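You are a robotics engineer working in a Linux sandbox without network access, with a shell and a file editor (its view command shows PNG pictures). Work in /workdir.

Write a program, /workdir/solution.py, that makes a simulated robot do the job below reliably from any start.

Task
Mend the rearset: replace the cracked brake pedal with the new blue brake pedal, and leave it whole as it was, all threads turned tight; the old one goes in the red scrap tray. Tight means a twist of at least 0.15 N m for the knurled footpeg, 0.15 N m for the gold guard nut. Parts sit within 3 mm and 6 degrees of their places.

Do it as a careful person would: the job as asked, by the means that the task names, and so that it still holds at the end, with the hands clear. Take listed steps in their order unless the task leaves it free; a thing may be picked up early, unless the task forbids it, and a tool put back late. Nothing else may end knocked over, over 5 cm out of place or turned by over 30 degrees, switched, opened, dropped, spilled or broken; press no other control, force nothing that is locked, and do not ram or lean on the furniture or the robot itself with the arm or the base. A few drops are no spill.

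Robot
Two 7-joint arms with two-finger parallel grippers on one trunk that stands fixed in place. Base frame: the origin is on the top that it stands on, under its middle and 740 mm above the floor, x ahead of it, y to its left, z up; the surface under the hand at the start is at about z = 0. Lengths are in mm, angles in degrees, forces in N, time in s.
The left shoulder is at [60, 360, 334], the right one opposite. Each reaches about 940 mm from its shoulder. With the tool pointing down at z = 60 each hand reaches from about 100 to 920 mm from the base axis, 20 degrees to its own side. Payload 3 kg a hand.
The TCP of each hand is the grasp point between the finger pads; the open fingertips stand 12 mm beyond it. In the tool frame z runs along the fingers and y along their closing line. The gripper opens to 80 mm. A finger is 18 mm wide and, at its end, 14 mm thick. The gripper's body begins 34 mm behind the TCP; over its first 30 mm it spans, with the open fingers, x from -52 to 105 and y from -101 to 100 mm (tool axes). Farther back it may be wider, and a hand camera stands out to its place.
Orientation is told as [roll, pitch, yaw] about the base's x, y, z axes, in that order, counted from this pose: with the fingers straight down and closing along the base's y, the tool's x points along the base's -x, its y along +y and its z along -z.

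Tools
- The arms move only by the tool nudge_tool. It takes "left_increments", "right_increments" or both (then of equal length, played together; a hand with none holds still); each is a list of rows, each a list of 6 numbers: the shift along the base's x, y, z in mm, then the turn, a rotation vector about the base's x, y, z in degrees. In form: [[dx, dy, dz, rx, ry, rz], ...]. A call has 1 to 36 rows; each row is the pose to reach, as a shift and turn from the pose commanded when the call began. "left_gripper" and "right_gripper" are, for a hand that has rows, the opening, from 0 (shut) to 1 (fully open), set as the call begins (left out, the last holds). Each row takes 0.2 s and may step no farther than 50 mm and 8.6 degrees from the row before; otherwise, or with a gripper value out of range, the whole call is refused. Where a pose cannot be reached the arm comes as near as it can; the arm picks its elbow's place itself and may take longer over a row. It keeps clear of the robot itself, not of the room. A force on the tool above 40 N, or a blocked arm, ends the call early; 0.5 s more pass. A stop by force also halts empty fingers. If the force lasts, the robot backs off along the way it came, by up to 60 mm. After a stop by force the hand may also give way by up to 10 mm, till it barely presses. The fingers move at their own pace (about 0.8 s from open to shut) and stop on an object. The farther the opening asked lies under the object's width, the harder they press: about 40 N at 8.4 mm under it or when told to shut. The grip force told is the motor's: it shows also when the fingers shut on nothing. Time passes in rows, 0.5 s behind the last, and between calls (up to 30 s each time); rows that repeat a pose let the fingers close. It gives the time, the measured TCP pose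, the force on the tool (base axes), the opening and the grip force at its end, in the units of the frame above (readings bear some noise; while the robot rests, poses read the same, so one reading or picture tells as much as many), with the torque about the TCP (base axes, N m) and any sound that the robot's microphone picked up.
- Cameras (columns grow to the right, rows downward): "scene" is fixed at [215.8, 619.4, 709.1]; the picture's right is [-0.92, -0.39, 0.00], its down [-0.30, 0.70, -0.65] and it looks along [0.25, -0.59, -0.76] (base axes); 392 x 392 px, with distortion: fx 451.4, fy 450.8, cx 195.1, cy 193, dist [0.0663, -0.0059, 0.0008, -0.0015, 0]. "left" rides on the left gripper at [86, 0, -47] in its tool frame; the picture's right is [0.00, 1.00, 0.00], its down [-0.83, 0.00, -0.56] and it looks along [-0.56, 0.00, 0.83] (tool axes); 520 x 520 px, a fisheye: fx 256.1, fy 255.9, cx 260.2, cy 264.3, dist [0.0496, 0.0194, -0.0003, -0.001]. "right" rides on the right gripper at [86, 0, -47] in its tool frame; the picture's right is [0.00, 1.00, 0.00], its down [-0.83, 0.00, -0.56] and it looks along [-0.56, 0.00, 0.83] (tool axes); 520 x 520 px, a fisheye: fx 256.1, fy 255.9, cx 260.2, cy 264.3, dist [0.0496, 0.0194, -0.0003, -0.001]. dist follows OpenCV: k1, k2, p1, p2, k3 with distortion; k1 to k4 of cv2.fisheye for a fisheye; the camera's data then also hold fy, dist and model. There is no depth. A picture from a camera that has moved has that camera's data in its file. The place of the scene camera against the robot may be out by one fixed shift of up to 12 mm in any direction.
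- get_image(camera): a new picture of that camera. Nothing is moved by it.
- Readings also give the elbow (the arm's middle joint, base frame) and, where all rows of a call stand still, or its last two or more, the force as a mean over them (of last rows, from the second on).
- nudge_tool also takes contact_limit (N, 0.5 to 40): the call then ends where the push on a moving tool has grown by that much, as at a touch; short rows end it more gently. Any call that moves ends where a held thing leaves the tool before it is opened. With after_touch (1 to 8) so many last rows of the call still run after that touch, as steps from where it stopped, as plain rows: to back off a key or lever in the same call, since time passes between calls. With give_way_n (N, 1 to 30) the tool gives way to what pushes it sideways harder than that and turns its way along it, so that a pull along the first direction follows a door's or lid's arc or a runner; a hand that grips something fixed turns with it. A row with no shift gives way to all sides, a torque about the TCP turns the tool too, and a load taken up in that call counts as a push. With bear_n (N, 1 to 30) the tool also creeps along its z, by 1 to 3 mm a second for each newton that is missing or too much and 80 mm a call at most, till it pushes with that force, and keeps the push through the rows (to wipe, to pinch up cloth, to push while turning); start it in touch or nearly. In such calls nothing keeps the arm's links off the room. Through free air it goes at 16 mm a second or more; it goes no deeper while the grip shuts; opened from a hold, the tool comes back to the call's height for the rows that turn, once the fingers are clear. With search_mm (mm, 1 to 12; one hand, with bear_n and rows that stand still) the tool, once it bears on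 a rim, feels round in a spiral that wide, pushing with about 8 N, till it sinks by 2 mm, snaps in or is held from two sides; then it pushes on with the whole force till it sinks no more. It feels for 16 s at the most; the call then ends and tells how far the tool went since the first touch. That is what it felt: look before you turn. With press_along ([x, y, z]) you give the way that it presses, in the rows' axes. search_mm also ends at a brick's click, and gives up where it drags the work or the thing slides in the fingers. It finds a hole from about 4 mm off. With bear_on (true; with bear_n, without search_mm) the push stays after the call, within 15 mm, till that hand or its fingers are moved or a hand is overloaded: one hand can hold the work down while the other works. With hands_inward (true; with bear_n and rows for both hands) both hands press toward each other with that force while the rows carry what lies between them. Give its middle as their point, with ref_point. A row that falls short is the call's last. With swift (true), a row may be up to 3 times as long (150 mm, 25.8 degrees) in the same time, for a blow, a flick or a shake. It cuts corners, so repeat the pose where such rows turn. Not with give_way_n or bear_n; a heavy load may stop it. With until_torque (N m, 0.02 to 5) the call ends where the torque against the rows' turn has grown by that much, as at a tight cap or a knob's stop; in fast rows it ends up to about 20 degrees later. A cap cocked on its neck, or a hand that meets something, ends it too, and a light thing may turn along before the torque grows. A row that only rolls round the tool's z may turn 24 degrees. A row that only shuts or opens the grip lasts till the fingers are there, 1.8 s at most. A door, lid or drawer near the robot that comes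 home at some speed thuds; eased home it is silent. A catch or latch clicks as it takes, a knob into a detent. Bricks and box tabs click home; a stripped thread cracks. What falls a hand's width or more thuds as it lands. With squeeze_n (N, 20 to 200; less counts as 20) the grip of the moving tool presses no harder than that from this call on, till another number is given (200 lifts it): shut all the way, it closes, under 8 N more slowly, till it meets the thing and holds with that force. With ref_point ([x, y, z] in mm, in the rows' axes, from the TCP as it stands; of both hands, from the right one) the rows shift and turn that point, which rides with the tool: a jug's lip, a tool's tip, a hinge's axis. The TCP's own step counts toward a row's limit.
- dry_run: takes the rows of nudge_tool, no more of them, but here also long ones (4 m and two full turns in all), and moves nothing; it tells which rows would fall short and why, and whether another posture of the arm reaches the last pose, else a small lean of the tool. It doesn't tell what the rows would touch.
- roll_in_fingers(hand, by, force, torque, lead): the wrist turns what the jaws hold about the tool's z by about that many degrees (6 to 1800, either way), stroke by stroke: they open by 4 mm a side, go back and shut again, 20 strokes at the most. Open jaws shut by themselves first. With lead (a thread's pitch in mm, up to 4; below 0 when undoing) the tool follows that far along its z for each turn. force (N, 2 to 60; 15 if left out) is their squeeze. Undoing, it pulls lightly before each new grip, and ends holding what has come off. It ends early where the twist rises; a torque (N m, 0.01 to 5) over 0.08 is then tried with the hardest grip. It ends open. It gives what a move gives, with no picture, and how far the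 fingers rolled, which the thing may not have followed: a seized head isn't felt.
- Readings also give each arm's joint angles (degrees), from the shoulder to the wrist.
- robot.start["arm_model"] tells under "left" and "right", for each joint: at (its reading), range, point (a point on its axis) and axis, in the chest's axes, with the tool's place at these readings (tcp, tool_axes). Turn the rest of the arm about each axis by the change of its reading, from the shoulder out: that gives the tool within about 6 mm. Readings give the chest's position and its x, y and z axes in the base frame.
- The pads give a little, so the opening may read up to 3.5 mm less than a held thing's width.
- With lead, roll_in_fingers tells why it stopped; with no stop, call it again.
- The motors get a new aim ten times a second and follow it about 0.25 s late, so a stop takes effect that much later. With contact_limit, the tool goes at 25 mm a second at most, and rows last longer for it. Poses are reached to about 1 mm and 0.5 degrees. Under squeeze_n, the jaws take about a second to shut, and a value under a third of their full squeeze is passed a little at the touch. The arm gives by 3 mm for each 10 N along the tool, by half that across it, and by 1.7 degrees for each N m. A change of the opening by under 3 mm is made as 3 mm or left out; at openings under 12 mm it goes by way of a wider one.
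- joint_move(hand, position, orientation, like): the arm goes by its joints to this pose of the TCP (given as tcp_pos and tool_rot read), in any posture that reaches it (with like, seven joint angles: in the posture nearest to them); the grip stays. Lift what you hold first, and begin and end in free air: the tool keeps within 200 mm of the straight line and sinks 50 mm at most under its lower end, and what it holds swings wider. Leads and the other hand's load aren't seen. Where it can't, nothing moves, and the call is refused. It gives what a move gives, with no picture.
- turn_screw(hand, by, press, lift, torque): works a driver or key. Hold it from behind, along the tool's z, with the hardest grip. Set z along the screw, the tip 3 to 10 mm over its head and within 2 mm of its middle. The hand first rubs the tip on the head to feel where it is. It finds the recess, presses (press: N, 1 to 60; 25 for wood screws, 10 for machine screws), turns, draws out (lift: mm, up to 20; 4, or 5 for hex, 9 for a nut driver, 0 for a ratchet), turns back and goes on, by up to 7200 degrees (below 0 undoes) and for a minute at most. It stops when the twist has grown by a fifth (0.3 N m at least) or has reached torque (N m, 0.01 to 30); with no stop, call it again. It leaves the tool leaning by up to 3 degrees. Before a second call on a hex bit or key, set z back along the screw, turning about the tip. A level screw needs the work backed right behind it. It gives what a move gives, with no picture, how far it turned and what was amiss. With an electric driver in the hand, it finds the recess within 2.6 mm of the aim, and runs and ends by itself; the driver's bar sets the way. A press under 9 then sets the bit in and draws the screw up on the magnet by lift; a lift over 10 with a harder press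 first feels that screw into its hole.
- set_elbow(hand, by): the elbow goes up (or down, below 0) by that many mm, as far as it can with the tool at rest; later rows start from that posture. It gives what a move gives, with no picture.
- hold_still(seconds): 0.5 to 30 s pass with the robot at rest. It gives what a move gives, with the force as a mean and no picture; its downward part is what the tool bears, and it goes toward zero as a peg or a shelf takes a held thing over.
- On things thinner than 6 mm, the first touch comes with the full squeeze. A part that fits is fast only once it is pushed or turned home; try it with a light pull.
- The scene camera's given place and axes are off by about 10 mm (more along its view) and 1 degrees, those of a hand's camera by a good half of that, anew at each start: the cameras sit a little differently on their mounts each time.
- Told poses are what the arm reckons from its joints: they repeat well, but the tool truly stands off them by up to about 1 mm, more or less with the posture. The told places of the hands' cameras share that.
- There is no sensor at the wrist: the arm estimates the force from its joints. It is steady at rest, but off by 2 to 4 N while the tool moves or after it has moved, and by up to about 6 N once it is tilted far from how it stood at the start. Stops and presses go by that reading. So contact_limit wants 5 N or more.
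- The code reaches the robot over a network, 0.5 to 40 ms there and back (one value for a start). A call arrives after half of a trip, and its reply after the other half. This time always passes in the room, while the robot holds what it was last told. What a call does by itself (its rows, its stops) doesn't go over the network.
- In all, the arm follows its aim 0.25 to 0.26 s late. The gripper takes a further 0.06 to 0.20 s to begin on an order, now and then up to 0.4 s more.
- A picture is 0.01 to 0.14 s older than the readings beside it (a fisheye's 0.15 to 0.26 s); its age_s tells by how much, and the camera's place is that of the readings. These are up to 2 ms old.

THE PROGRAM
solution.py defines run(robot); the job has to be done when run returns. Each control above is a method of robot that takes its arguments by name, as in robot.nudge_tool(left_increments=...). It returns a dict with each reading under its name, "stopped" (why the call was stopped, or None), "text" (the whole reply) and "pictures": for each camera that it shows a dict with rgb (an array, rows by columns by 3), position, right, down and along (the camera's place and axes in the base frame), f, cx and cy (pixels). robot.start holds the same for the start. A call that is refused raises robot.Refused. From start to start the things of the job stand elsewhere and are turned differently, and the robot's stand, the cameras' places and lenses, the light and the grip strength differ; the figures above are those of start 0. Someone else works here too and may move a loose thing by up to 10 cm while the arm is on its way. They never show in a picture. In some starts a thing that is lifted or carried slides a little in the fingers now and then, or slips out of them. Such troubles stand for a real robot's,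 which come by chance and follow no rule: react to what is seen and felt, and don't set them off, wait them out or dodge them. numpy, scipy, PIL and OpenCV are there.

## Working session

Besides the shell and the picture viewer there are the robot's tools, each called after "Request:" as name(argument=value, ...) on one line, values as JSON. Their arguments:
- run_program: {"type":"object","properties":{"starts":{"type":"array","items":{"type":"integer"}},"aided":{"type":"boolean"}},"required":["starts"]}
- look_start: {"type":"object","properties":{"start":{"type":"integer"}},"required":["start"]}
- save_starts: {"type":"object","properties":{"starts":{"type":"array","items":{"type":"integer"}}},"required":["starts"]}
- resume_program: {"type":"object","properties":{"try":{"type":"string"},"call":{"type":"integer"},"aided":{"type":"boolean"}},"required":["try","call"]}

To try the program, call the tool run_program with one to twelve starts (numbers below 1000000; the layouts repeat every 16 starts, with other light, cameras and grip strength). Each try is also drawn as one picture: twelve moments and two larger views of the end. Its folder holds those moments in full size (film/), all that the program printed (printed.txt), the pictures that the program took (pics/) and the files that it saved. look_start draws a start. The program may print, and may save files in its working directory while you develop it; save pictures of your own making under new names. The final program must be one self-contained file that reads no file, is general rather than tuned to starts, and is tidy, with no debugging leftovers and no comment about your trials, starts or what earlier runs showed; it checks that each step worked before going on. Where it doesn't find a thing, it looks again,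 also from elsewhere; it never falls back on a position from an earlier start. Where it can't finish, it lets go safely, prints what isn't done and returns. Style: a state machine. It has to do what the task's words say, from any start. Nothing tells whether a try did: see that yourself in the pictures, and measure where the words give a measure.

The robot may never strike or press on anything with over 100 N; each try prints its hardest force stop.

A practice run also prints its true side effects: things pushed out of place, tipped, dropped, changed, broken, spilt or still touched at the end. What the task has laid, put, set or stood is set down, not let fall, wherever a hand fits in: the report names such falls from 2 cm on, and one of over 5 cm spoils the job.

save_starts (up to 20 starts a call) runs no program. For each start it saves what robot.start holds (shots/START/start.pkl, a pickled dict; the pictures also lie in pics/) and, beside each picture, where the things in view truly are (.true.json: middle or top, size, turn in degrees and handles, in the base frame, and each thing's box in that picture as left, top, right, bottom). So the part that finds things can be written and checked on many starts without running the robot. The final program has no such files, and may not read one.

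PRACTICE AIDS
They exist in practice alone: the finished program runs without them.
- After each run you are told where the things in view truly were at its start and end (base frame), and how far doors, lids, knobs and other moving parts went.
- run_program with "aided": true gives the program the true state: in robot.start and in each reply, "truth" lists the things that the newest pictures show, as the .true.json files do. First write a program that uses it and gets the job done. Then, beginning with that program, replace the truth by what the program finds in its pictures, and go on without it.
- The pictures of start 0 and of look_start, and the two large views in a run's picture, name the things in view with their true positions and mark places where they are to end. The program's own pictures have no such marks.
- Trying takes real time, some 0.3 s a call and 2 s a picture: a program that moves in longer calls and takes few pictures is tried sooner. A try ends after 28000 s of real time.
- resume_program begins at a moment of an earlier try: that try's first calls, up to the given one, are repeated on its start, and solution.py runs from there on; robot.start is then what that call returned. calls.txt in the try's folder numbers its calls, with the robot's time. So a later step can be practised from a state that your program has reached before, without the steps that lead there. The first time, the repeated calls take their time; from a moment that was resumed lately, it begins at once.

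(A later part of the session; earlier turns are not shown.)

```bash
mkdir -p /workdir/dev; cd /workdir; cat > dev/base.py <<'EOF'
import numpy as np, math, pickle, json
from scipy.spatial.transform import Rotation as Rot
from PIL import Image
R0 = np.diag([-1.0, 1.0, -1.0])
def rpy(r,p,y): return Rot.from_euler('xyz',[r,p,y],degrees=True)
class Arm:
    def __init__(s, robot, hand):
        s.robot=robot; s.hand=hand; s.take(robot.start)
    def take(s, r):
        s.r=r
        s.pos=np.array(r[s.hand+'_tcp_pos'],float); s.rot=rpy(*r[s.hand+'_tool_rot'])
        return r
    def rows(s, pos, rot, step=40, turn=8):
        d=np.array(pos,float)-s.pos; rv=(rot*s.rot.inv()).as_rotvec(degrees=True)
        n=max(1,math.ceil(np.linalg.norm(d)/step),math.ceil(np.linalg.norm(rv)/turn))
        return [list(map(float,np.r_[d,rv]*(i+1)/n)) for i in range(n)]
    def nudge(s, rows, grip=None, **kw):
        kw[s.hand+'_increments']=rows
        if grip is not None: kw[s.hand+'_gripper']=grip
        return s.take(s.robot.nudge_tool(**kw))
    def move(s,pos,rot=None,grip=None,step=40,**kw):
        if rot is None: rot=s.rot
        rows=s.rows(pos,rot,step)
        return s.nudge(rows+[rows[-1]],grip,**kw)
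    def show(s,tag=''):
        r=s.r;h=s.hand
        print(tag,r['time_s'],r[h+'_tcp_pos'],r[h+'_tool_rot'],'F',r[h+'_force'],'T',r[h+'_torque'],'op',r[h+'_opening'],r[h+'_gripper_force'],'j',r[h+'_joint angles'],r['stopped'],list(r.get('pictures',{})))
    def snap(s,name):
        r=s.robot.get_image(camera=s.hand)
        p=r['pictures'][s.hand]
        pickle.dump({'pic':p,'pos':s.pos,'rot':s.rot.as_matrix(),'truth':r.get('truth')},open(name+'.pkl','wb'))
        Image.fromarray(p['rgb']).save(name+'.png')
        return r
EOF
cat dev/base.py > solution.py; cat >> solution.py <<'EOF'
def run(robot):
    a=Arm(robot,'right')
    print(robot.start['truth'])
    r=a.move([380,-300,360]); a.show(); print(r['text']); print(r.keys())
    a.move([400,-100,260],rpy(0,-25,-17)); a.show(); r=a.snap('leaf0'); print(r['text'], r.keys())
    a.move([450,0,230],rpy(0,-25,-17)); a.show(); a.snap('leaf1')
    a.move([430,-100,230],rpy(0,-25,-17)); a.show(); a.snap('leaf2')
    a.move([400,-200,230],rpy(0,-25,-17)); a.show(); a.snap('leaf3')
    a.move([260,-50,260],rpy(0,0,0)); a.show(); a.snap('j0')
    a.move([260,-50,170],rpy(0,0,0)); a.show(); a.snap('j1')
    a.move([330,-50,170],rpy(0,0,0)); a.show(); a.snap('j2')
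    a.move([300,-50,170],rpy(0,30,0)); a.show(); a.snap('j3')
    a.move([280,-50,170],rpy(0,0,90)); a.show(); a.snap('j4')
    a.move([280,-300,170],rpy(0,0,0)); a.show(); a.snap('p0')
    a.move([280,-300,80],rpy(0,0,0)); a.show(); a.snap('p1')
EOF
```

```text
(no output)
```

Request:
run_program(starts=[0], aided=true)

```text
start 0: the program ran to its end; ended at 22 s after 23 calls; force stops 0; side effects: none; picture: runs/002_start0/film.png
truly, at the start (base frame, mm): blue brake pedal middle [283.0, -316.0, 23.0], turned -67.0 degrees; heel guard middle [277.0, -8.0, 64.0], turned -100.0 degrees; knurled footpeg middle [241.0, -54.0, 87.0], turned -100.0 degrees; gold guard nut middle [299.0, 11.0, 66.0], turned -100.0 degrees; gold guard nut middle [296.0, -39.0, 66.0], turned -100.0 degrees; cracked brake pedal middle [230.0, -91.0, 53.0], turned -100.0 degrees; red scrap tray top [342.0, 172.0, 4.0], turned -100.0 degrees; awning degreaser can middle [714.0, 349.0, 107.0], turned -100.0 degrees; awning silicone spray can middle [545.0, -596.0, 107.0], turned -100.0 degrees; steel drip pan middle [542.0, 380.0, 10.0], turned -100.0 degrees; rearset leaflet middle [573.0, -127.0, 133.0], turned -107.0 degrees; awning copper paste tin middle [426.0, -580.0, 34.0], turned -100.0 degrees; red scrap tray middle [342.0, 172.0, 15.0], turned -100.0 degrees
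truly, at the end (base frame, mm): blue brake pedal middle [283.0, -316.0, 23.0], turned -67.0 degrees; heel guard middle [277.0, -8.0, 64.0], turned -100.0 degrees; knurled footpeg middle [241.0, -54.0, 87.0], turned -100.0 degrees; gold guard nut middle [299.0, 11.0, 66.0], turned -100.0 degrees; gold guard nut middle [296.0, -39.0, 66.0], turned -100.0 degrees; cracked brake pedal middle [230.0, -91.0, 53.0], turned -100.0 degrees; red scrap tray top [342.0, 172.0, 4.0], turned -100.0 degrees; awning degreaser can middle [714.0, 349.0, 107.0], turned -100.0 degrees; rearset leaflet middle [573.0, -127.0, 133.0], turned -107.0 degrees; steel drip pan middle [542.0, 380.0, 10.0], turned -100.0 degrees; steel drip pan middle [373.0, -565.0, 10.0], turned -100.0 degrees; awning copper paste tin middle [426.0, -580.0, 34.0], turned -100.0 degrees; red scrap tray middle [342.0, 172.0, 15.0], turned -100.0 degrees; awning silicone spray can middle [545.0, -596.0, 107.0], turned -100.0 degrees

right_gripper_force: 0.0
right_joint angles: [4.4, -42.4, 5.5, 152.6, 3.9, 69.7, 7.1]
right_elbow: [-93.1, -364.0, 623.0]
right joints allow a turn about the tool's z of: [170.0, -280.0]
chest position: [-0.1, 0.0, 334.0]
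chest axes: [[1.0, -0.0001, 0.0], [0.0001, 1.0, 0.0], [0.0, 0.0, 1.0]]
dict_keys(['stopped', 'text', 'time_s', 'left_tcp_pos', 'left_tool_rot', 'left_force', 'left_torque', 'left_opening', 'left_gripper_force', 'left_joint angles', 'left_elbow', 'right_tcp_pos', 'right_tool_rot', 'right_force', 'right_torque', 'right_opening', 'right_gripper_force', 'right_joint angles', 'right_elbow', "right joints allow a turn about the tool's z of", 'chest position', 'chest axes', 'truth', 'pictures'])
 3.6 [399.9, -99.5, 259.8] [0.0, -24.9, -17.2] F [-2.2, 0.1, -0.6] T [0.16, -0.4, -0.04] op 80.0 0.0 j [-4.7, -28.7, 49.9, 156.1, -0.2, 30.7, 61.2] None []
taken dict_keys(['stopped', 'text', 'taken', 'truth', 'pictures'])
 5.2 [450.2, -0.3, 230.9] [-0.1, -24.9, -16.8] F [-1.9, 0.6, -1.6] T [0.0, -0.53, -0.11] op 80.0 0.0 j [-50.7, -12.6, 96.9, 137.1, -18.9, 31.8, 79.7] None []
 6.7 [430.1, -100.6, 229.3] [0.0, -25.1, -17.1] F [-0.5, 0.9, -2.3] T [-0.02, 0.07, -0.08] op 80.0 0.1 j [-16.6, -20.6, 57.6, 154.0, -9.7, 24.0, 66.8] None []
 8.2 [399.8, -199.1, 230.5] [0.1, -25.1, -17.0] F [-1.0, 0.3, -1.8] T [0.0, -0.01, -0.17] op 80.0 0.1 j [-2.1, -32.1, 37.2, 169.3, -1.0, 20.5, 51.3] None []
 10.2 [259.5, -50.4, 259.8] [0.0, -0.1, 0.2] F [0.1, -1.2, 0.5] T [0.04, 0.01, -0.08] op 80.0 0.1 j [27.5, -29.9, 30.6, 156.2, 18.7, 51.6, 42.6] None []
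 11.7 [260.6, -49.9, 170.1] [0.2, 0.4, -0.3] F [-0.6, -0.1, -1.7] T [0.05, -0.11, 0.0] op 80.0 0.0 j [24.6, -15.5, 35.7, 160.8, 17.4, 33.0, 44.9] None []
 13.0 [330.3, -50.1, 169.7] [0.0, -0.2, 0.1] F [-1.2, -0.1, -1.1] T [-0.25, -0.2, -0.09] op 80.0 0.1 j [16.8, -7.4, 33.3, 153.8, 7.3, 32.4, 43.6] None []
 14.6 [299.5, -50.5, 170.8] [0.0, 30.0, 0.4] F [0.8, -0.4, 0.6] T [0.14, 0.0, -0.34] op 80.0 0.0 j [16.3, 1.5, 27.9, 142.1, 22.5, 61.0, 28.6] None []
 17.9 [280.3, -49.3, 169.7] [0.0, -0.1, 89.8] F [-0.2, 0.1, 0.4] T [-0.19, -0.03, -0.09] op 80.0 0.0 j [27.1, -12.4, 29.7, 159.1, 11.6, 32.2, -43.5] None []
 20.8 [281.3, -237.3, 169.6] [0.0, 0.3, 22.4] F [-0.6, 1.1, -1.5] T [-0.03, -0.04, -0.22] op 80.0 0.1 j [-28.0, -98.7, 80.3, 173.8, 81.2, 100.0, -44.2] None []
 21.7 [281.4, -237.9, 167.7] [0.1, 0.3, 21.9] F [-0.1, 0.9, -1.3] T [-0.08, 0.06, -0.12] op 80.0 0.1 j [-28.1, -98.5, 80.7, 173.8, 81.5, 99.7, -43.9] None []
```

```bash
cd /workdir; ls -R runs/002_start0; cat runs/002_start0/calls.txt; cat runs/002_start0/printed.txt | head -30
```

```text
runs/002_start0:
calls.txt
film
film.png
j0.pkl
j0.png
j1.pkl
j1.png
j2.pkl
j2.png
j3.pkl
j3.png
j4.pkl
j4.png
leaf0.pkl
leaf0.png
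leaf1.pkl
leaf1.png
leaf2.pkl
leaf2.png
leaf3.pkl
leaf3.png
p0.pkl
p0.png
p1.pkl
p1.png
pics
printed.txt
solution.py

runs/002_start0/film:
00_0s.png
01_0s.png
02_5s.png
03_5s.png
04_5s.png
05_10s.png
06_10s.png
07_18s.png
08_18s.png
09_18s.png
10_22s.png
11_22s.png

runs/002_start0/pics:
000_left.json
000_left.png
000_right.json
000_right.png
000_scene.json
000_scene.png
003_right.json
003_right.png
006_right.json
006_right.png
008_right.json
008_right.png
010_right.json
010_right.png
013_right.json
013_right.png
015_right.json
015_right.png
017_right.json
017_right.png
019_right.json
019_right.png
022_right.json
022_right.png
024_right.json
024_right.png
026_right.json
026_right.png
1 1.7 s nudge_tool
2 3.6 s nudge_tool
3 3.6 s get_image
4 5.2 s nudge_tool
5 5.2 s get_image
6 6.7 s nudge_tool
7 6.7 s get_image
8 8.2 s nudge_tool
9 8.2 s get_image
10 10.2 s nudge_tool
11 10.2 s get_image
12 11.7 s nudge_tool
13 11.7 s get_image
14 13.0 s nudge_tool
15 13.0 s get_image
16 14.6 s nudge_tool
17 14.7 s get_image
18 17.9 s nudge_tool
19 17.9 s get_image
20 20.8 s nudge_tool
21 20.8 s get_image
22 21.7 s nudge_tool
23 21.7 s get_image
[{'name': 'blue brake pedal', 'centre': [283.0, -316.0, 23.0], 'size': [186.0, 38.0, 46.0], 'yaw': -67.0, 'tilt': 0, 'foot_top_z': [0.0, 46.0]}, {'name': 'heel guard', 'centre': [277.0, -8.0, 64.0], 'size': [82.0, 79.0, 19.0], 'yaw': -100.0, 'tilt': 0, 'foot_top_z': [54.0, 73.0]}, {'name': 'knurled footpeg', 'centre': [241.0, -54.0, 87.0], 'size': [27.0, 27.0, 80.0], 'yaw': -100.0, 'tilt': 0, 'foot_top_z': [47.0, 127.0]}, {'name': 'gold guard nut', 'centre': [299.0, 11.0, 66.0], 'size': [22.0, 22.0, 15.0], 'yaw': -100.0, 'tilt': 0, 'foot_top_z': [59.0, 74.0]}, {'name': 'gold guard nut', 'centre': [296.0, -39.0, 66.0], 'size': [22.0, 22.0, 15.0],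 'yaw': -100.0, 'tilt': 0, 'foot_top_z': [59.0, 74.0]}, {'name': 'cracked brake pedal', 'centre': [230.0, -91.0, 53.0], 'size': [186.0, 38.0, 46.0], 'yaw': -100.0, 'tilt': 1, 'foot_top_z': [27.0, 78.0]}, {'name': 'red scrap tray', 'top': [342.0, 172.0, 4.0], 'size': [130.0, 210.0], 'yaw': -100.0}, {'name': 'awning degreaser can', 'centre': [714.0, 349.0, 107.0], 'size': [66.0, 66.0, 205.0], 'yaw': -100.0, 'tilt': 0, 'foot_top_z': [4.0, 209.0]}, {'name': 'awning silicone spray can', 'centre': [545.0, -596.0, 107.0], 'size': [66.0, 66.0, 205.0], 'yaw': -100.0, 'tilt': 0, 'foot_top_z': [4.0, 209.0]}, {'name': 'steel drip pan', 'centre': [542.0, 380.0, 10.0], 'size': [150.0, 480.0, 20.0], 'yaw': -100.0, 'tilt': 0, 'foot_top_z': [0.0, 20.0]}, {'name': 'rearset leaflet', 'centre': [573.0, -127.0, 133.0], 'size': [420.0, 193.0, 265.0], 'yaw': -107.0, 'tilt': 0, 'foot_top_z': [0.0, 265.0]}, {'name': 'awning copper paste tin', 'centre': [426.0, -580.0, 34.0], 'size': [82.0, 82.0, 60.0], 'yaw': -100.0, 'tilt': 0, 'foot_top_z': [4.0, 64.0]}, {'name': 'red scrap tray', 'centre': [342.0, 172.0, 15.0], 'size': [150.0, 230.0, 30.0], 'yaw': -100.0, 'tilt': 0, 'foot_top_z': [0.0, 30.0]}]
 1.7 [379.9, -300.0, 359.8] [0.0, -0.1, 0.0] F [-1.4, 0.1, -0.4] T [0.12, -0.23, 0.08] op 80.0 0.0 j [4.4, -42.4, 5.5, 152.6, 3.9, 69.7, 7.1] None []
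time_s: 1.7
left_tcp_pos: [652.2, 185.6, 296.4]
left_tool_rot: [0.0, 0.0, 0.0]
left_force: [0.2, -0.2, 0.2]
left_torque: [0.03, -0.03, -0.02]
left_opening: 80.0
left_gripper_force: 0.0
left_joint angles: [11.4, 13.7, 5.4, 105.9, -1.5, 60.4, 17.4]
left_elbow: [209.9, 322.0, 622.0]
right_tcp_pos: [379.9, -300.0, 359.8]
right_tool_rot: [0.0, -0.1, 0.0]
right_force: [-1.4, 0.1, -0.4]
right_torque: [0.12, -0.23, 0.08]
right_opening: 80.0
right_gripper_force: 0.0
right_joint angles: [4.4, -42.4, 5.5, 152.6, 3.9, 69.7, 7.1]
right_elbow: [-93.1, -364.0, 623.0]
right joints allow a turn about the tool's z of: [170.0, -280.0]
chest position: [-0.1, 0.0, 334.0]
chest axes: [[1.0, -0.0001, 0.0], [0.0001, 1.0, 0.0], [0.0, 0.0, 1.0]]
dict_keys(['stopped', 'text', 'time_s', 'left_tcp_pos', 'left_tool_rot', 'left_force', 'left_torque', 'left_opening', 'left_gripper_force', 'left_joint angles', 'left_elbow', 'right_tcp_pos', 'right_tool_rot', 'right_force', 'right_torque', 'right_opening', 'right_gripper_force', 'right_joint angles', 'right_elbow', "right joints allow a turn about the tool's z of", 'chest position', 'chest axes', 'truth', 'pictures'])
 3.6 [399.9, -99.5, 259.8] [0.0, -24.9, -17.2] F [-2.2, 0.1, -0.6] T [0.16, -0.4, -0.04] op 80.0 0.0 j [-4.7, -28.7, 49.9, 156.1, -0.2, 30.7, 61.2] None []
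taken dict_keys(['stopped', 'text', 'taken', 'truth', 'pictures'])
 5.2 [450.2, -0.3, 230.9] [-0.1, -24.9, -16.8] F [-1.9, 0.6, -1.6] T [0.0, -0.53, -0.11] op 80.0 0.0 j [-50.7, -12.6, 96.9, 137.1, -18.9, 31.8, 79.7] None []
 6.7 [430.1, -100.6, 229.3] [0.0, -25.1, -17.1] F [-0.5, 0.9, -2.3] T [-0.02, 0.07, -0.08] op 80.0 0.1 j [-16.6, -20.6, 57.6, 154.0, -9.7, 24.0, 66.8] None []
 8.2 [399.8, -199.1, 230.5] [0.1, -25.1, -17.0] F [-1.0, 0.3, -1.8] T [0.0, -0.01, -0.17] op 80.0 0.1 j [-2.1, -32.1, 37.2, 169.3, -1.0, 20.5, 51.3] None []
 10.2 [259.5, -50.4, 259.8] [0.0, -0.1, 0.2] F [0.1, -1.2, 0.5] T [0.04, 0.01, -0.08] op 80.0 0.1 j [27.5, -29.9, 30.6, 156.2, 18.7, 51.6, 42.6] None []
 11.7 [260.6, -49.9, 170.1] [0.2, 0.4, -0.3] F [-0.6, -0.1, -1.7] T [0.05, -0.11, 0.0] op 80.0 0.0 j [24.6, -15.5, 35.7, 160.8, 17.4, 33.0, 44.9] None []
```

View /workdir/runs/002_start0/film.png

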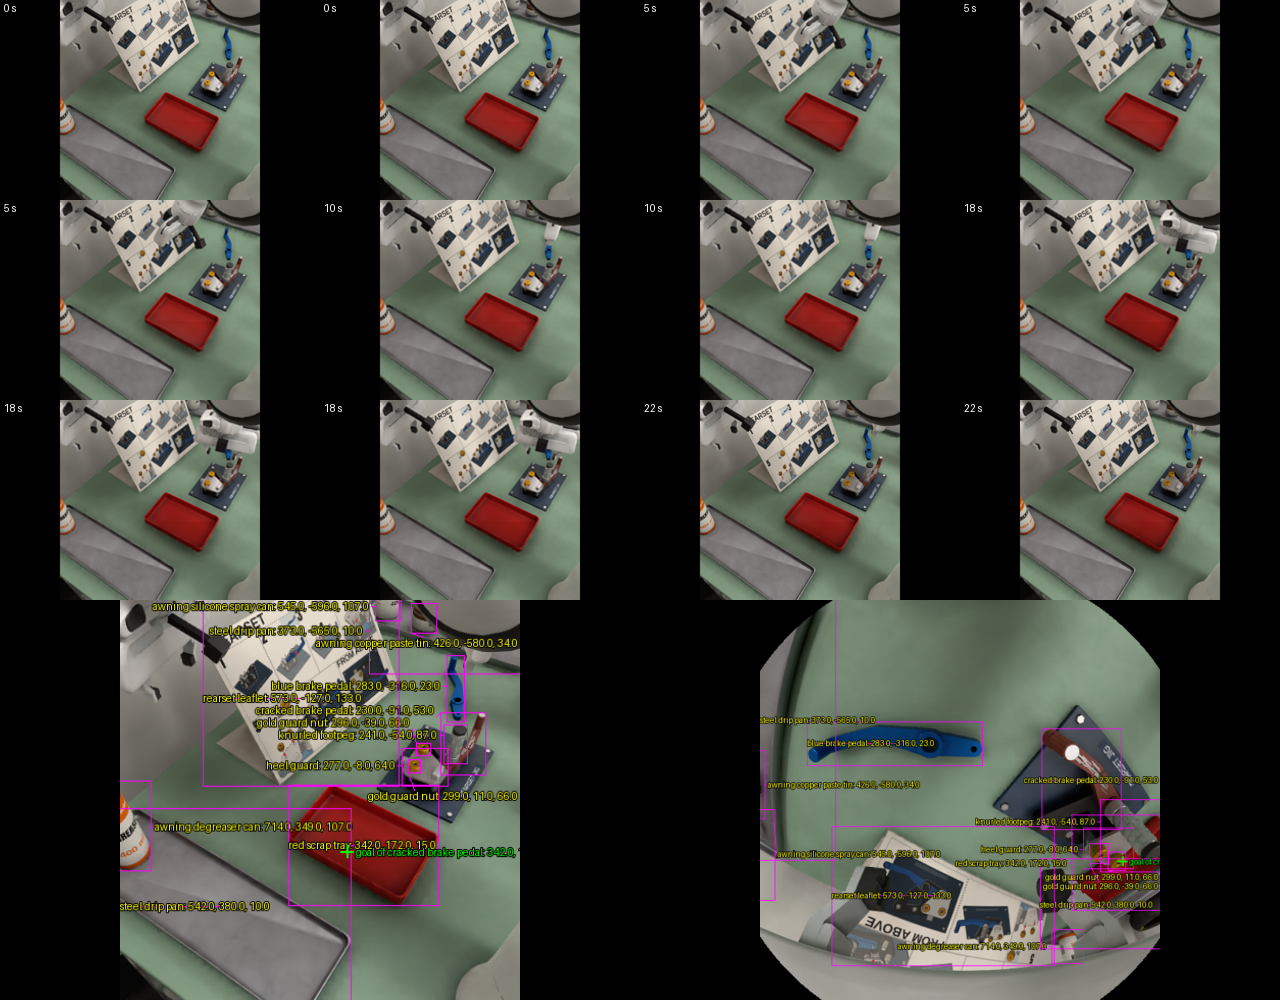

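```bash
cd /workdir; cat > dev/mont.py <<'EOF'
import sys
from PIL import Image
# usage: mont.py out cols scale rot files...
out,cols,scale,rot=sys.argv[1],int(sys.argv[2]),float(sys.argv[3]),int(sys.argv[4])
ims=[Image.open(f).convert('RGB') for f in sys.argv[5:]]
ims=[i.rotate(rot).resize((int(i.width*scale),int(i.height*scale)),Image.LANCZOS) for i in ims]
w=max(i.width for i in ims);h=max(i.height for i in ims)
im=Image.new('RGB',(w*cols,h*((len(ims)+cols-1)//cols)))
for k,i in enumerate(ims): im.paste(i,(w*(k%cols),h*(k//cols)))
im.save(out)
EOF
cd runs/002_start0; python3 ../../dev/mont.py /tmp/a.png 2 1.7 180 leaf0.png leaf1.png leaf2.png leaf3.png;  python3 ../../dev/mont.py /tmp/b.png 2 1.7 180 j0.png j1.png j2.png j4.png
```

```text
(no output)
```

View /tmp/a.png

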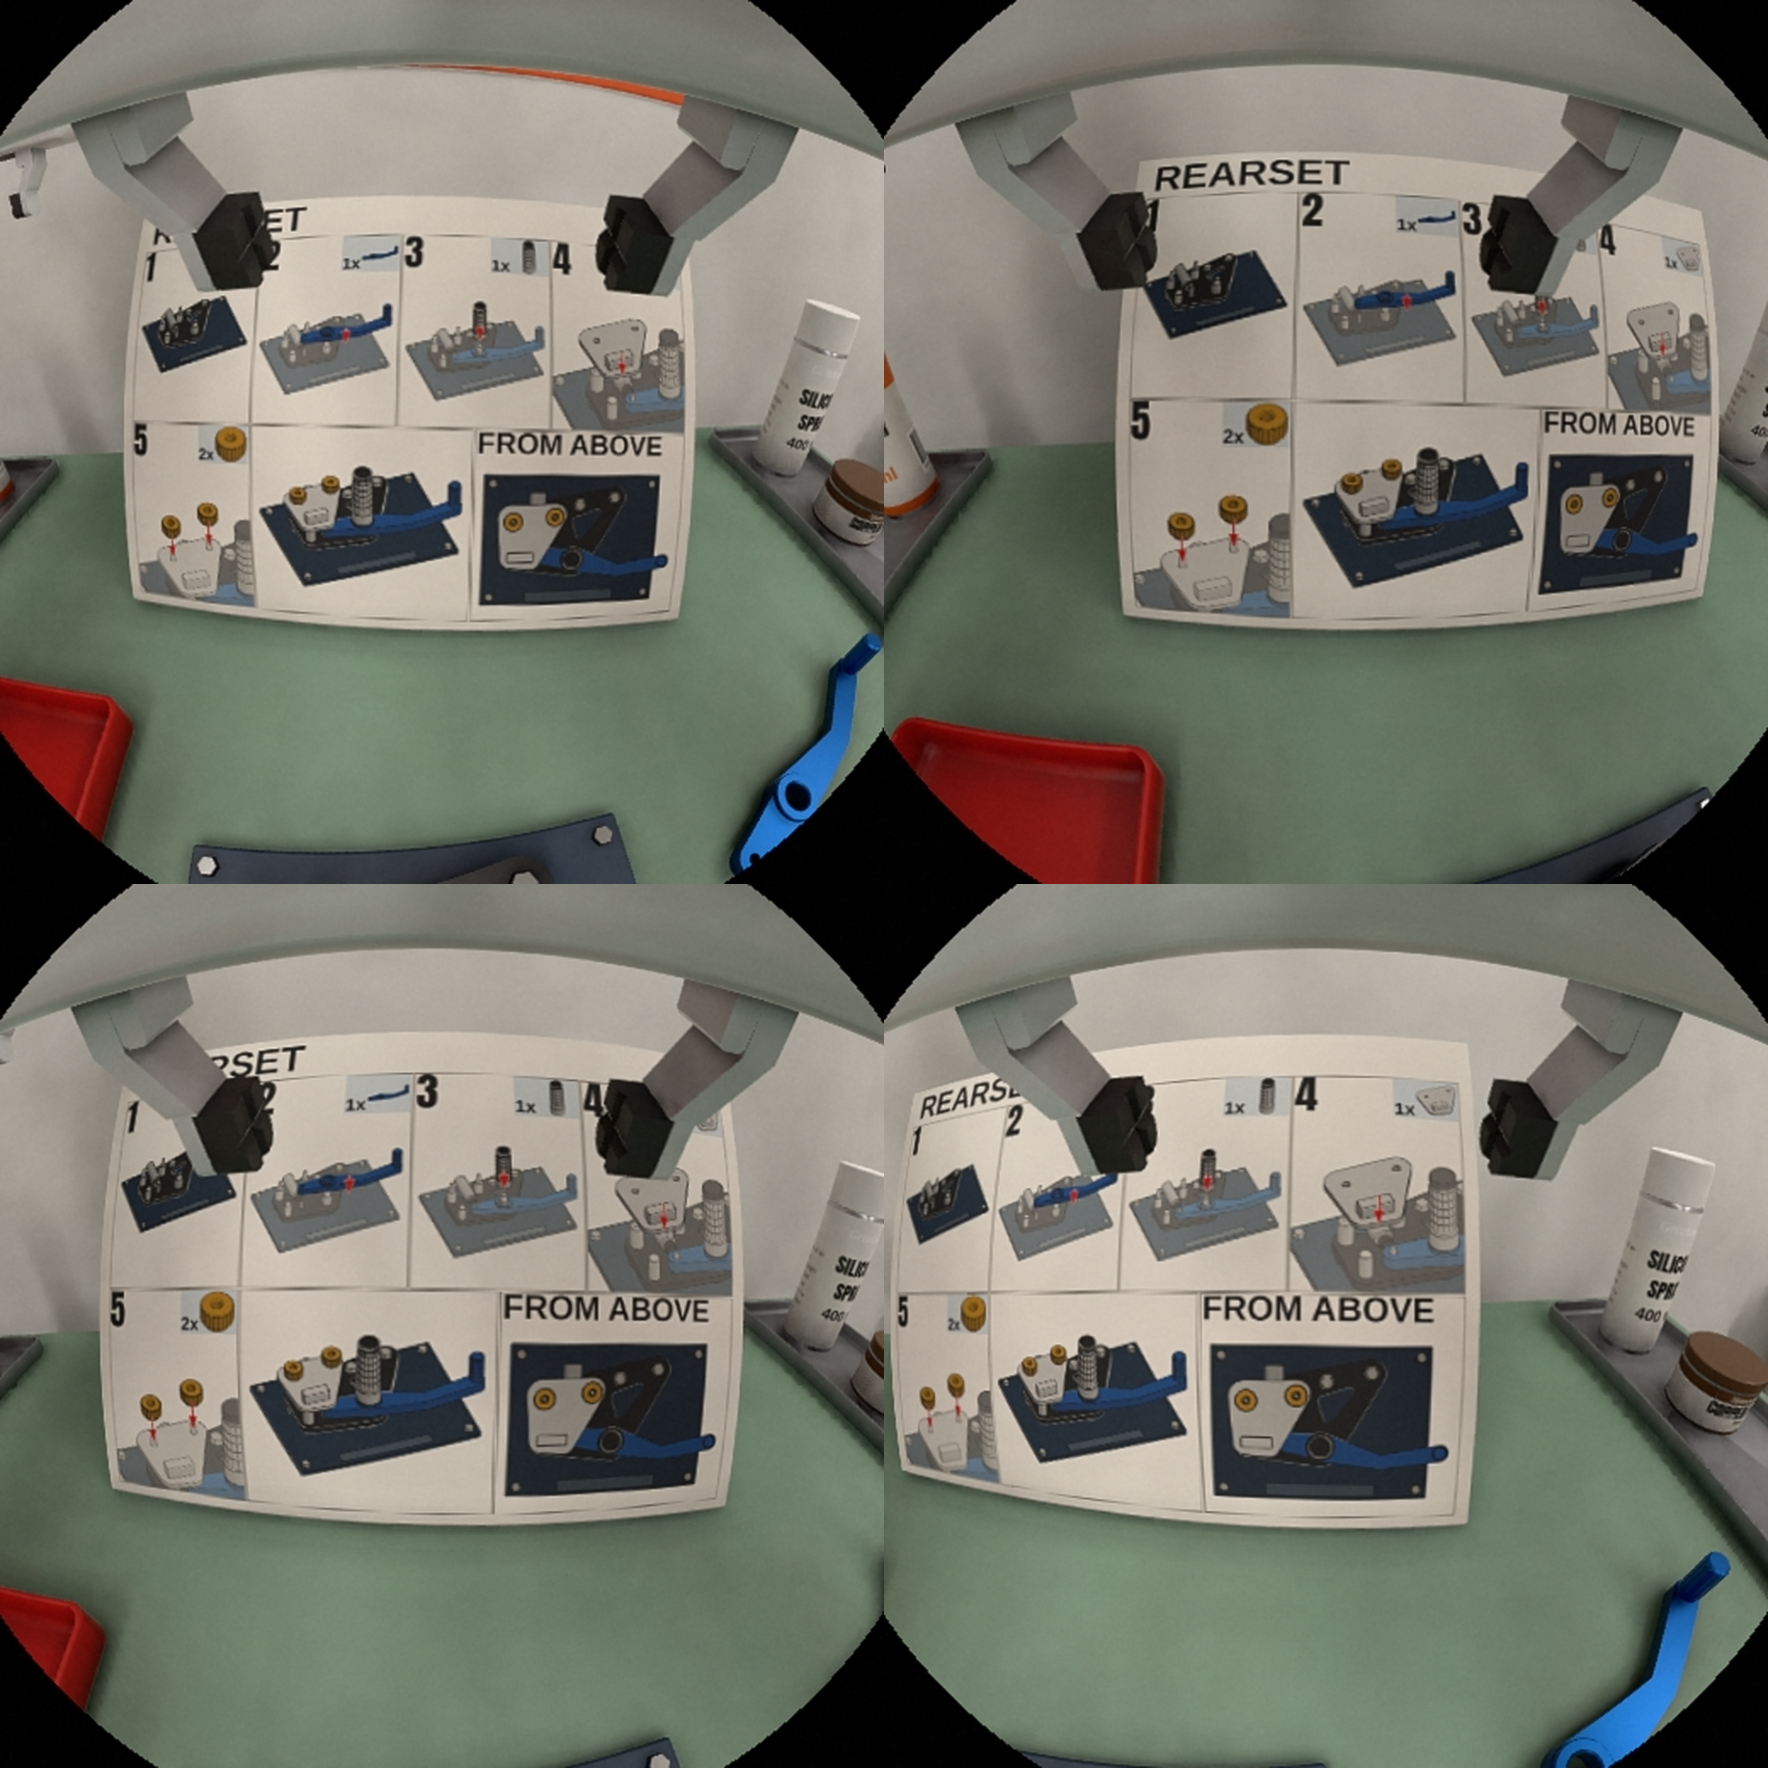

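View /tmp/b.png

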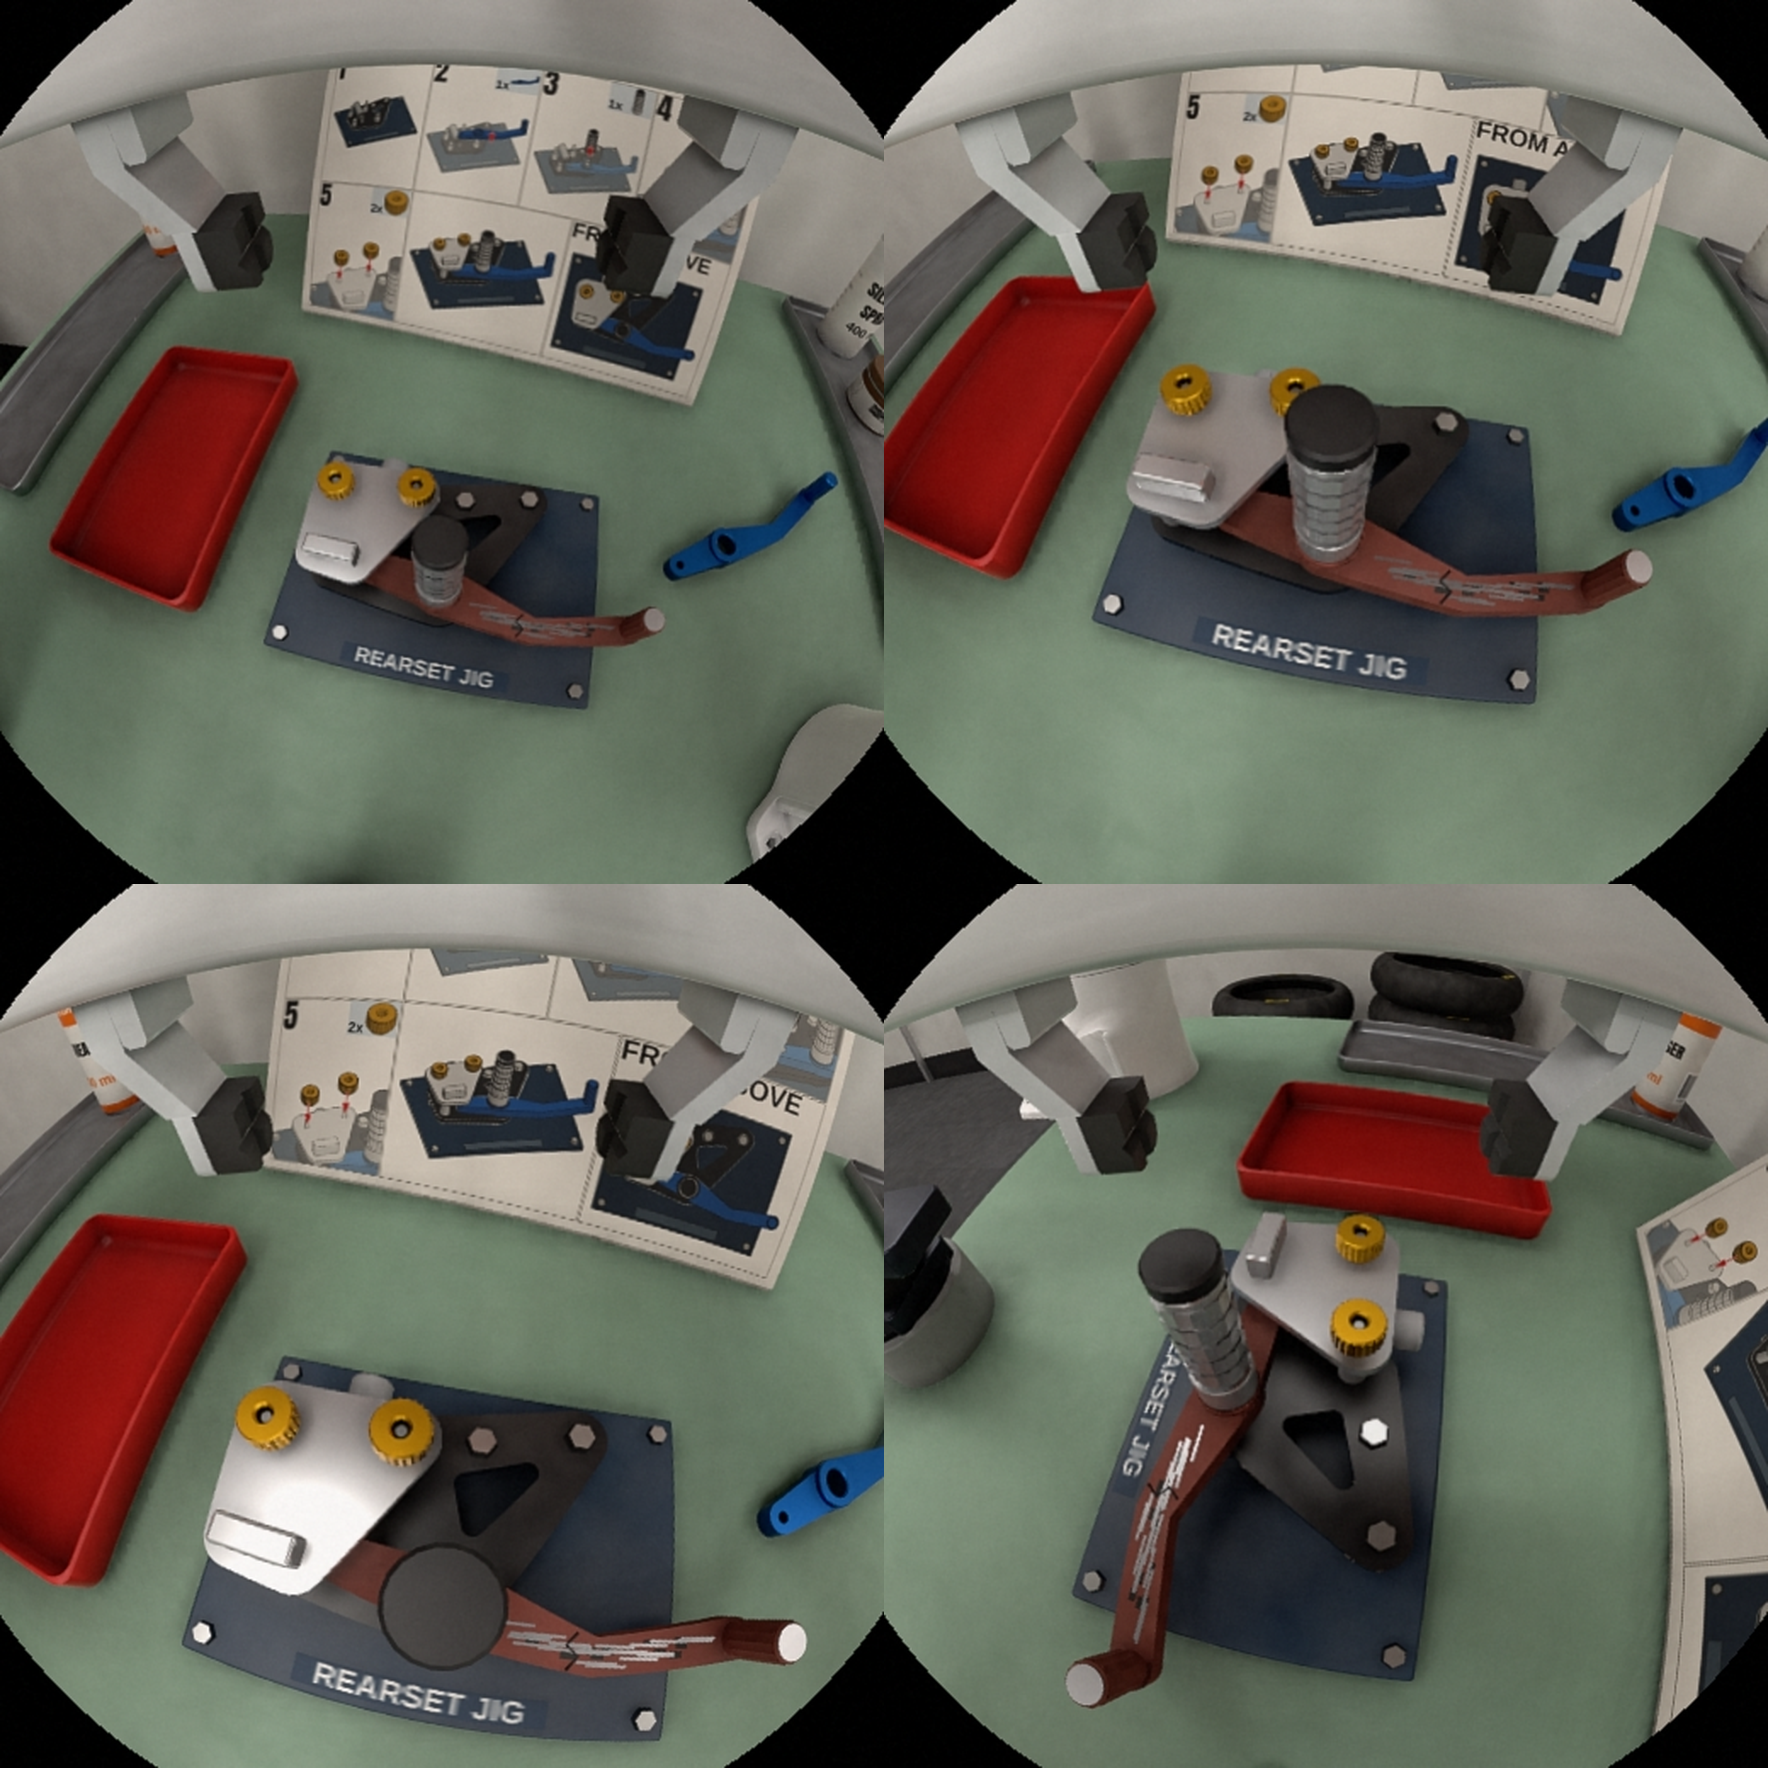

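```bash
cd /workdir; cat dev/base.py > solution.py; cat >> solution.py <<'EOF'
def run(robot):
    R=Arm(robot,'right'); L=Arm(robot,'left')
    L.move([400,120,360],rpy(0,0,0)); L.show()
    L.move([380,60,360],rpy(0,0,0),grip=0.3); L.show()
    R.move([400,-200,330],rpy(0,0,90)); R.show()
    R.move([380,-130,330],rpy(0,0,90)*rpy(0,-55,0)); R.show(); R.snap('h0')
    L.move([380,40,360],rpy(0,0,-90)); L.show(); R.snap('h1')
    L.move([380,40,360],rpy(0,0,90)); L.show(); R.snap('h2')
    R.move([450,-360,360],rpy(0,0,0)); R.show()
    L.move([300,40,260],rpy(0,0,0),grip=1); L.show(); L.snap('o1')
    L.move([300,40,260],rpy(0,0,0),grip=0); L.nudge([[0]*6]*5); L.show(); L.snap('o0')
    L.move([300,40,260],rpy(0,0,0),grip=0.3); L.nudge([[0]*6]*5); L.show(); L.snap('o3')
    L.move([280,60,200],rpy(0,0,-100),grip=1); L.show(); L.snap('s0')
    L.move([275,20,150],rpy(0,0,-100),grip=1); L.show(); L.snap('s1')
    L.move([275,20,200],rpy(0,0,-100),grip=1); L.show()
    L.move([220,0,200],rpy(0,0,-10),grip=1); L.show()
    L.move([200,0,140],rpy(0,0,-10),grip=1); L.show(); L.snap('s2')
    L.move([200,0,220],rpy(0,0,-10),grip=1); L.show()
    L.move([300,-300,150],rpy(0,0,-67),grip=1); L.show(); L.snap('p0')
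    L.move([310,-340,80],rpy(0,0,-67),grip=1); L.show(); L.snap('p1')
    L.move([310,-300,80],rpy(0,0,23),grip=1); L.show(); L.snap('p2')
EOF
```

```text
(no output)
```

Request:
run_program(starts=[0], aided=true)

```text
start 0: the program ran to its end; ended at 36 s after 33 calls; force stops 0; side effects: none; picture: runs/003_start0/film.png
truly, at the start (base frame, mm): blue brake pedal middle [283.0, -316.0, 23.0], turned -67.0 degrees; heel guard middle [277.0, -8.0, 64.0], turned -100.0 degrees; knurled footpeg middle [241.0, -54.0, 87.0], turned -100.0 degrees; gold guard nut middle [299.0, 11.0, 66.0], turned -100.0 degrees; gold guard nut middle [296.0, -39.0, 66.0], turned -100.0 degrees; cracked brake pedal middle [230.0, -91.0, 53.0], turned -100.0 degrees; red scrap tray top [342.0, 172.0, 4.0], turned -100.0 degrees; awning degreaser can middle [714.0, 349.0, 107.0], turned -100.0 degrees; awning silicone spray can middle [545.0, -596.0, 107.0], turned -100.0 degrees; steel drip pan middle [542.0, 380.0, 10.0], turned -100.0 degrees; rearset leaflet middle [573.0, -127.0, 133.0], turned -107.0 degrees; awning copper paste tin middle [426.0, -580.0, 34.0], turned -100.0 degrees; red scrap tray middle [342.0, 172.0, 15.0], turned -100.0 degrees
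truly, at the end (base frame, mm): blue brake pedal middle [283.0, -316.0, 23.0], turned -67.0 degrees; heel guard middle [277.0, -8.0, 64.0], turned -100.0 degrees; knurled footpeg middle [241.0, -54.0, 87.0], turned -100.0 degrees; gold guard nut middle [299.0, 11.0, 66.0], turned -100.0 degrees; gold guard nut middle [296.0, -39.0, 66.0], turned -100.0 degrees; cracked brake pedal middle [230.0, -91.0, 53.0], turned -100.0 degrees; red scrap tray top [342.0, 172.0, 4.0], turned -100.0 degrees; red scrap tray middle [342.0, 172.0, 15.0], turned -100.0 degrees; rearset leaflet middle [573.0, -127.0, 133.0], turned -107.0 degrees; awning silicone spray can middle [545.0, -596.0, 107.0], turned -100.0 degrees; awning copper paste tin middle [426.0, -580.0, 34.0], turned -100.0 degrees; steel drip pan middle [373.0, -565.0, 10.0], turned -100.0 degrees
 T [0.19, 0.12, -0.15] op 80.0 0.0 j [48.1, -37.5, -26.6, 161.7, 55.4, 42.0, -106.2] None []
 11.7 [380.4, 39.9, 359.7] [-0.1, 0.1, -90.1] F [-1.5, -1.3, -1.9] T [0.04, -0.05, -0.02] op 23.5 0.1 j [35.0, -17.7, 9.3, 133.3, 3.1, 64.4, -47.6] None []
 17.3 [380.6, 40.1, 360.1] [-0.2, 0.1, 89.8] F [-1.9, -2.4, -0.2] T [0.28, -0.22, -0.09] op 23.5 0.1 j [96.8, -26.5, -46.5, 132.7, -20.6, 67.4, -208.5] None []
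 20.7 [450.2, -360.1, 360.1] [0.1, 0.0, 0.2] F [0.2, 1.7, -0.5] T [-0.16, 0.07, -0.25] op 80.0 0.0 j [-9.4, -29.5, 8.3, 143.5, 4.6, 65.8, -4.1] None []
 22.8 [339.1, 39.5, 311.0] [0.2, -0.3, 46.5] F [-2.1, -1.4, -0.2] T [0.08, -0.19, -0.23] op 79.5 0.1 j [148.4, -98.7, -60.6, 135.0, -74.7, 117.1, -208.7] None []
 25.6 [337.8, 39.0, 311.1] [0.2, -0.3, 46.5] F [-2.8, -1.6, 0.3] T [0.09, -0.32, -0.22] op 0.0 29.7 j [148.4, -98.5, -60.7, 135.1, -74.6, 116.9, -208.6] None []
 28.5 [336.8, 38.5, 311.1] [0.2, -0.3, 46.0] F [-2.4, -1.5, -0.4] T [0.15, -0.22, -0.26] op 24.1 0.1 j [148.5, -98.5, -60.7, 135.1, -74.5, 116.9, -209.0] None []
 29.8 [335.8, 38.0, 310.8] [0.5, -0.4, 46.1] F [-2.6, -1.5, -0.2] T [0.12, -0.21, -0.12] op 79.5 0.1 j [148.7, -98.2, -60.7, 135.0, -74.2, 116.9, -208.7] None []
 30.7 [333.9, 38.4, 311.0] [0.5, -0.4, 45.6] F [-2.4, -1.7, -0.7] T [0.17, -0.21, -0.13] op 79.5 0.0 j [148.6, -98.3, -60.7, 135.2, -74.1, 116.9, -209.0] None []
 31.5 [333.2, 37.7, 310.6] [0.5, -0.5, 45.6] F [-2.5, -1.3, -0.3] T [0.11, -0.28, -0.22] op 79.5 0.0 j [149.2, -98.9, -60.5, 135.1, -74.4, 117.6, -208.7] None []
 32.2 [331.4, 37.1, 309.7] [0.5, -0.5, 45.0] F [-2.2, -1.1, -0.4] T [0.15, -0.19, -0.2] op 79.5 0.0 j [149.2, -98.9, -60.6, 135.3, -74.4, 117.4, -209.0] None []
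 32.9 [328.7, 35.7, 307.8] [0.5, -0.5, 45.1] F [-2.4, -0.8, -0.4] T [0.14, -0.33, -0.11] op 79.5 0.0 j [149.3, -98.9, -60.9, 135.7, -74.5, 117.2, -208.6] None []
 33.8 [326.2, 36.0, 307.8] [0.3, -1.0, 44.6] F [-2.2, -0.7, -0.1] T [0.11, -0.33, -0.18] op 79.5 0.1 j [149.4, -98.6, -60.9, 136.0, -74.5, 117.2, -208.7] None []
 34.5 [325.0, 33.1, 307.0] [0.6, -1.0, 44.2] F [-1.9, -1.9, -0.5] T [0.2, -0.25, -0.12] op 79.5 0.1 j [149.9, -98.3, -61.1, 135.6, -74.4, 117.2, -208.8] None []
 35.3 [323.9, 30.5, 306.2] [0.6, -1.0, 43.7] F [-1.6, -1.7, -0.6] T [0.14, -0.2, -0.07] op 79.5 0.1 j [150.2, -98.1, -61.3, 135.5, -74.5, 116.9, -209.1] None []
 36.1 [321.8, 9.4, 292.0] [0.7, -1.1, 43.2] F [-2.4, -1.2, -0.8] T [0.05, -0.25, -0.06] op 79.5 0.0 j [153.3, -98.8, -63.5, 134.1, -77.3, 116.3, -208.6] None []
```

```bash
cd /workdir; head -8 runs/003_start0/printed.txt; cd runs/003_start0; python3 ../../dev/mont.py /tmp/a.png 3 1.2 180 h0.png h1.png h2.png o1.png o0.png o3.png
```

```text
 2.1 [399.6, 120.6, 360.2] [0.0, -0.1, 0.0] F [-2.1, 0.6, -0.1] T [-0.04, -0.34, -0.26] op 80.0 0.2 j [20.0, -25.1, 13.8, 139.5, 6.4, 65.1, 29.8] None []
 3.2 [380.1, 59.6, 360.1] [0.0, 0.0, 0.1] F [-2.2, -1.3, 0.1] T [0.13, -0.27, -0.17] op 23.5 0.0 j [22.3, -21.3, 19.1, 135.7, 7.6, 64.7, 37.0] None []
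 6.3 [399.5, -199.9, 329.6] [-0.3, 0.0, 90.1] F [-1.5, 1.3, -1.1] T [-0.19, -0.1, -0.09] op 80.0 0.2 j [22.8, -30.7, 2.3, 149.3, 1.2, 61.1, -65.9] None []
 8.4 [380.4, -130.1, 330.4] [0.5, -55.0, 89.6] F [-0.7, -0.7, -1.5] T [0.19, 0.12, -0.15] op 80.0 0.0 j [48.1, -37.5, -26.6, 161.7, 55.4, 42.0, -106.2] None []
 11.7 [380.4, 39.9, 359.7] [-0.1, 0.1, -90.1] F [-1.5, -1.3, -1.9] T [0.04, -0.05, -0.02] op 23.5 0.1 j [35.0, -17.7, 9.3, 133.3, 3.1, 64.4, -47.6] None []
 17.3 [380.6, 40.1, 360.1] [-0.2, 0.1, 89.8] F [-1.9, -2.4, -0.2] T [0.28, -0.22, -0.09] op 23.5 0.1 j [96.8, -26.5, -46.5, 132.7, -20.6, 67.4, -208.5] None []
 20.7 [450.2, -360.1, 360.1] [0.1, 0.0, 0.2] F [0.2, 1.7, -0.5] T [-0.16, 0.07, -0.25] op 80.0 0.0 j [-9.4, -29.5, 8.3, 143.5, 4.6, 65.8, -4.1] None []
 22.8 [339.1, 39.5, 311.0] [0.2, -0.3, 46.5] F [-2.1, -1.4, -0.2] T [0.08, -0.19, -0.23] op 79.5 0.1 j [148.4, -98.7, -60.6, 135.0, -74.7, 117.1, -208.7] None []
```

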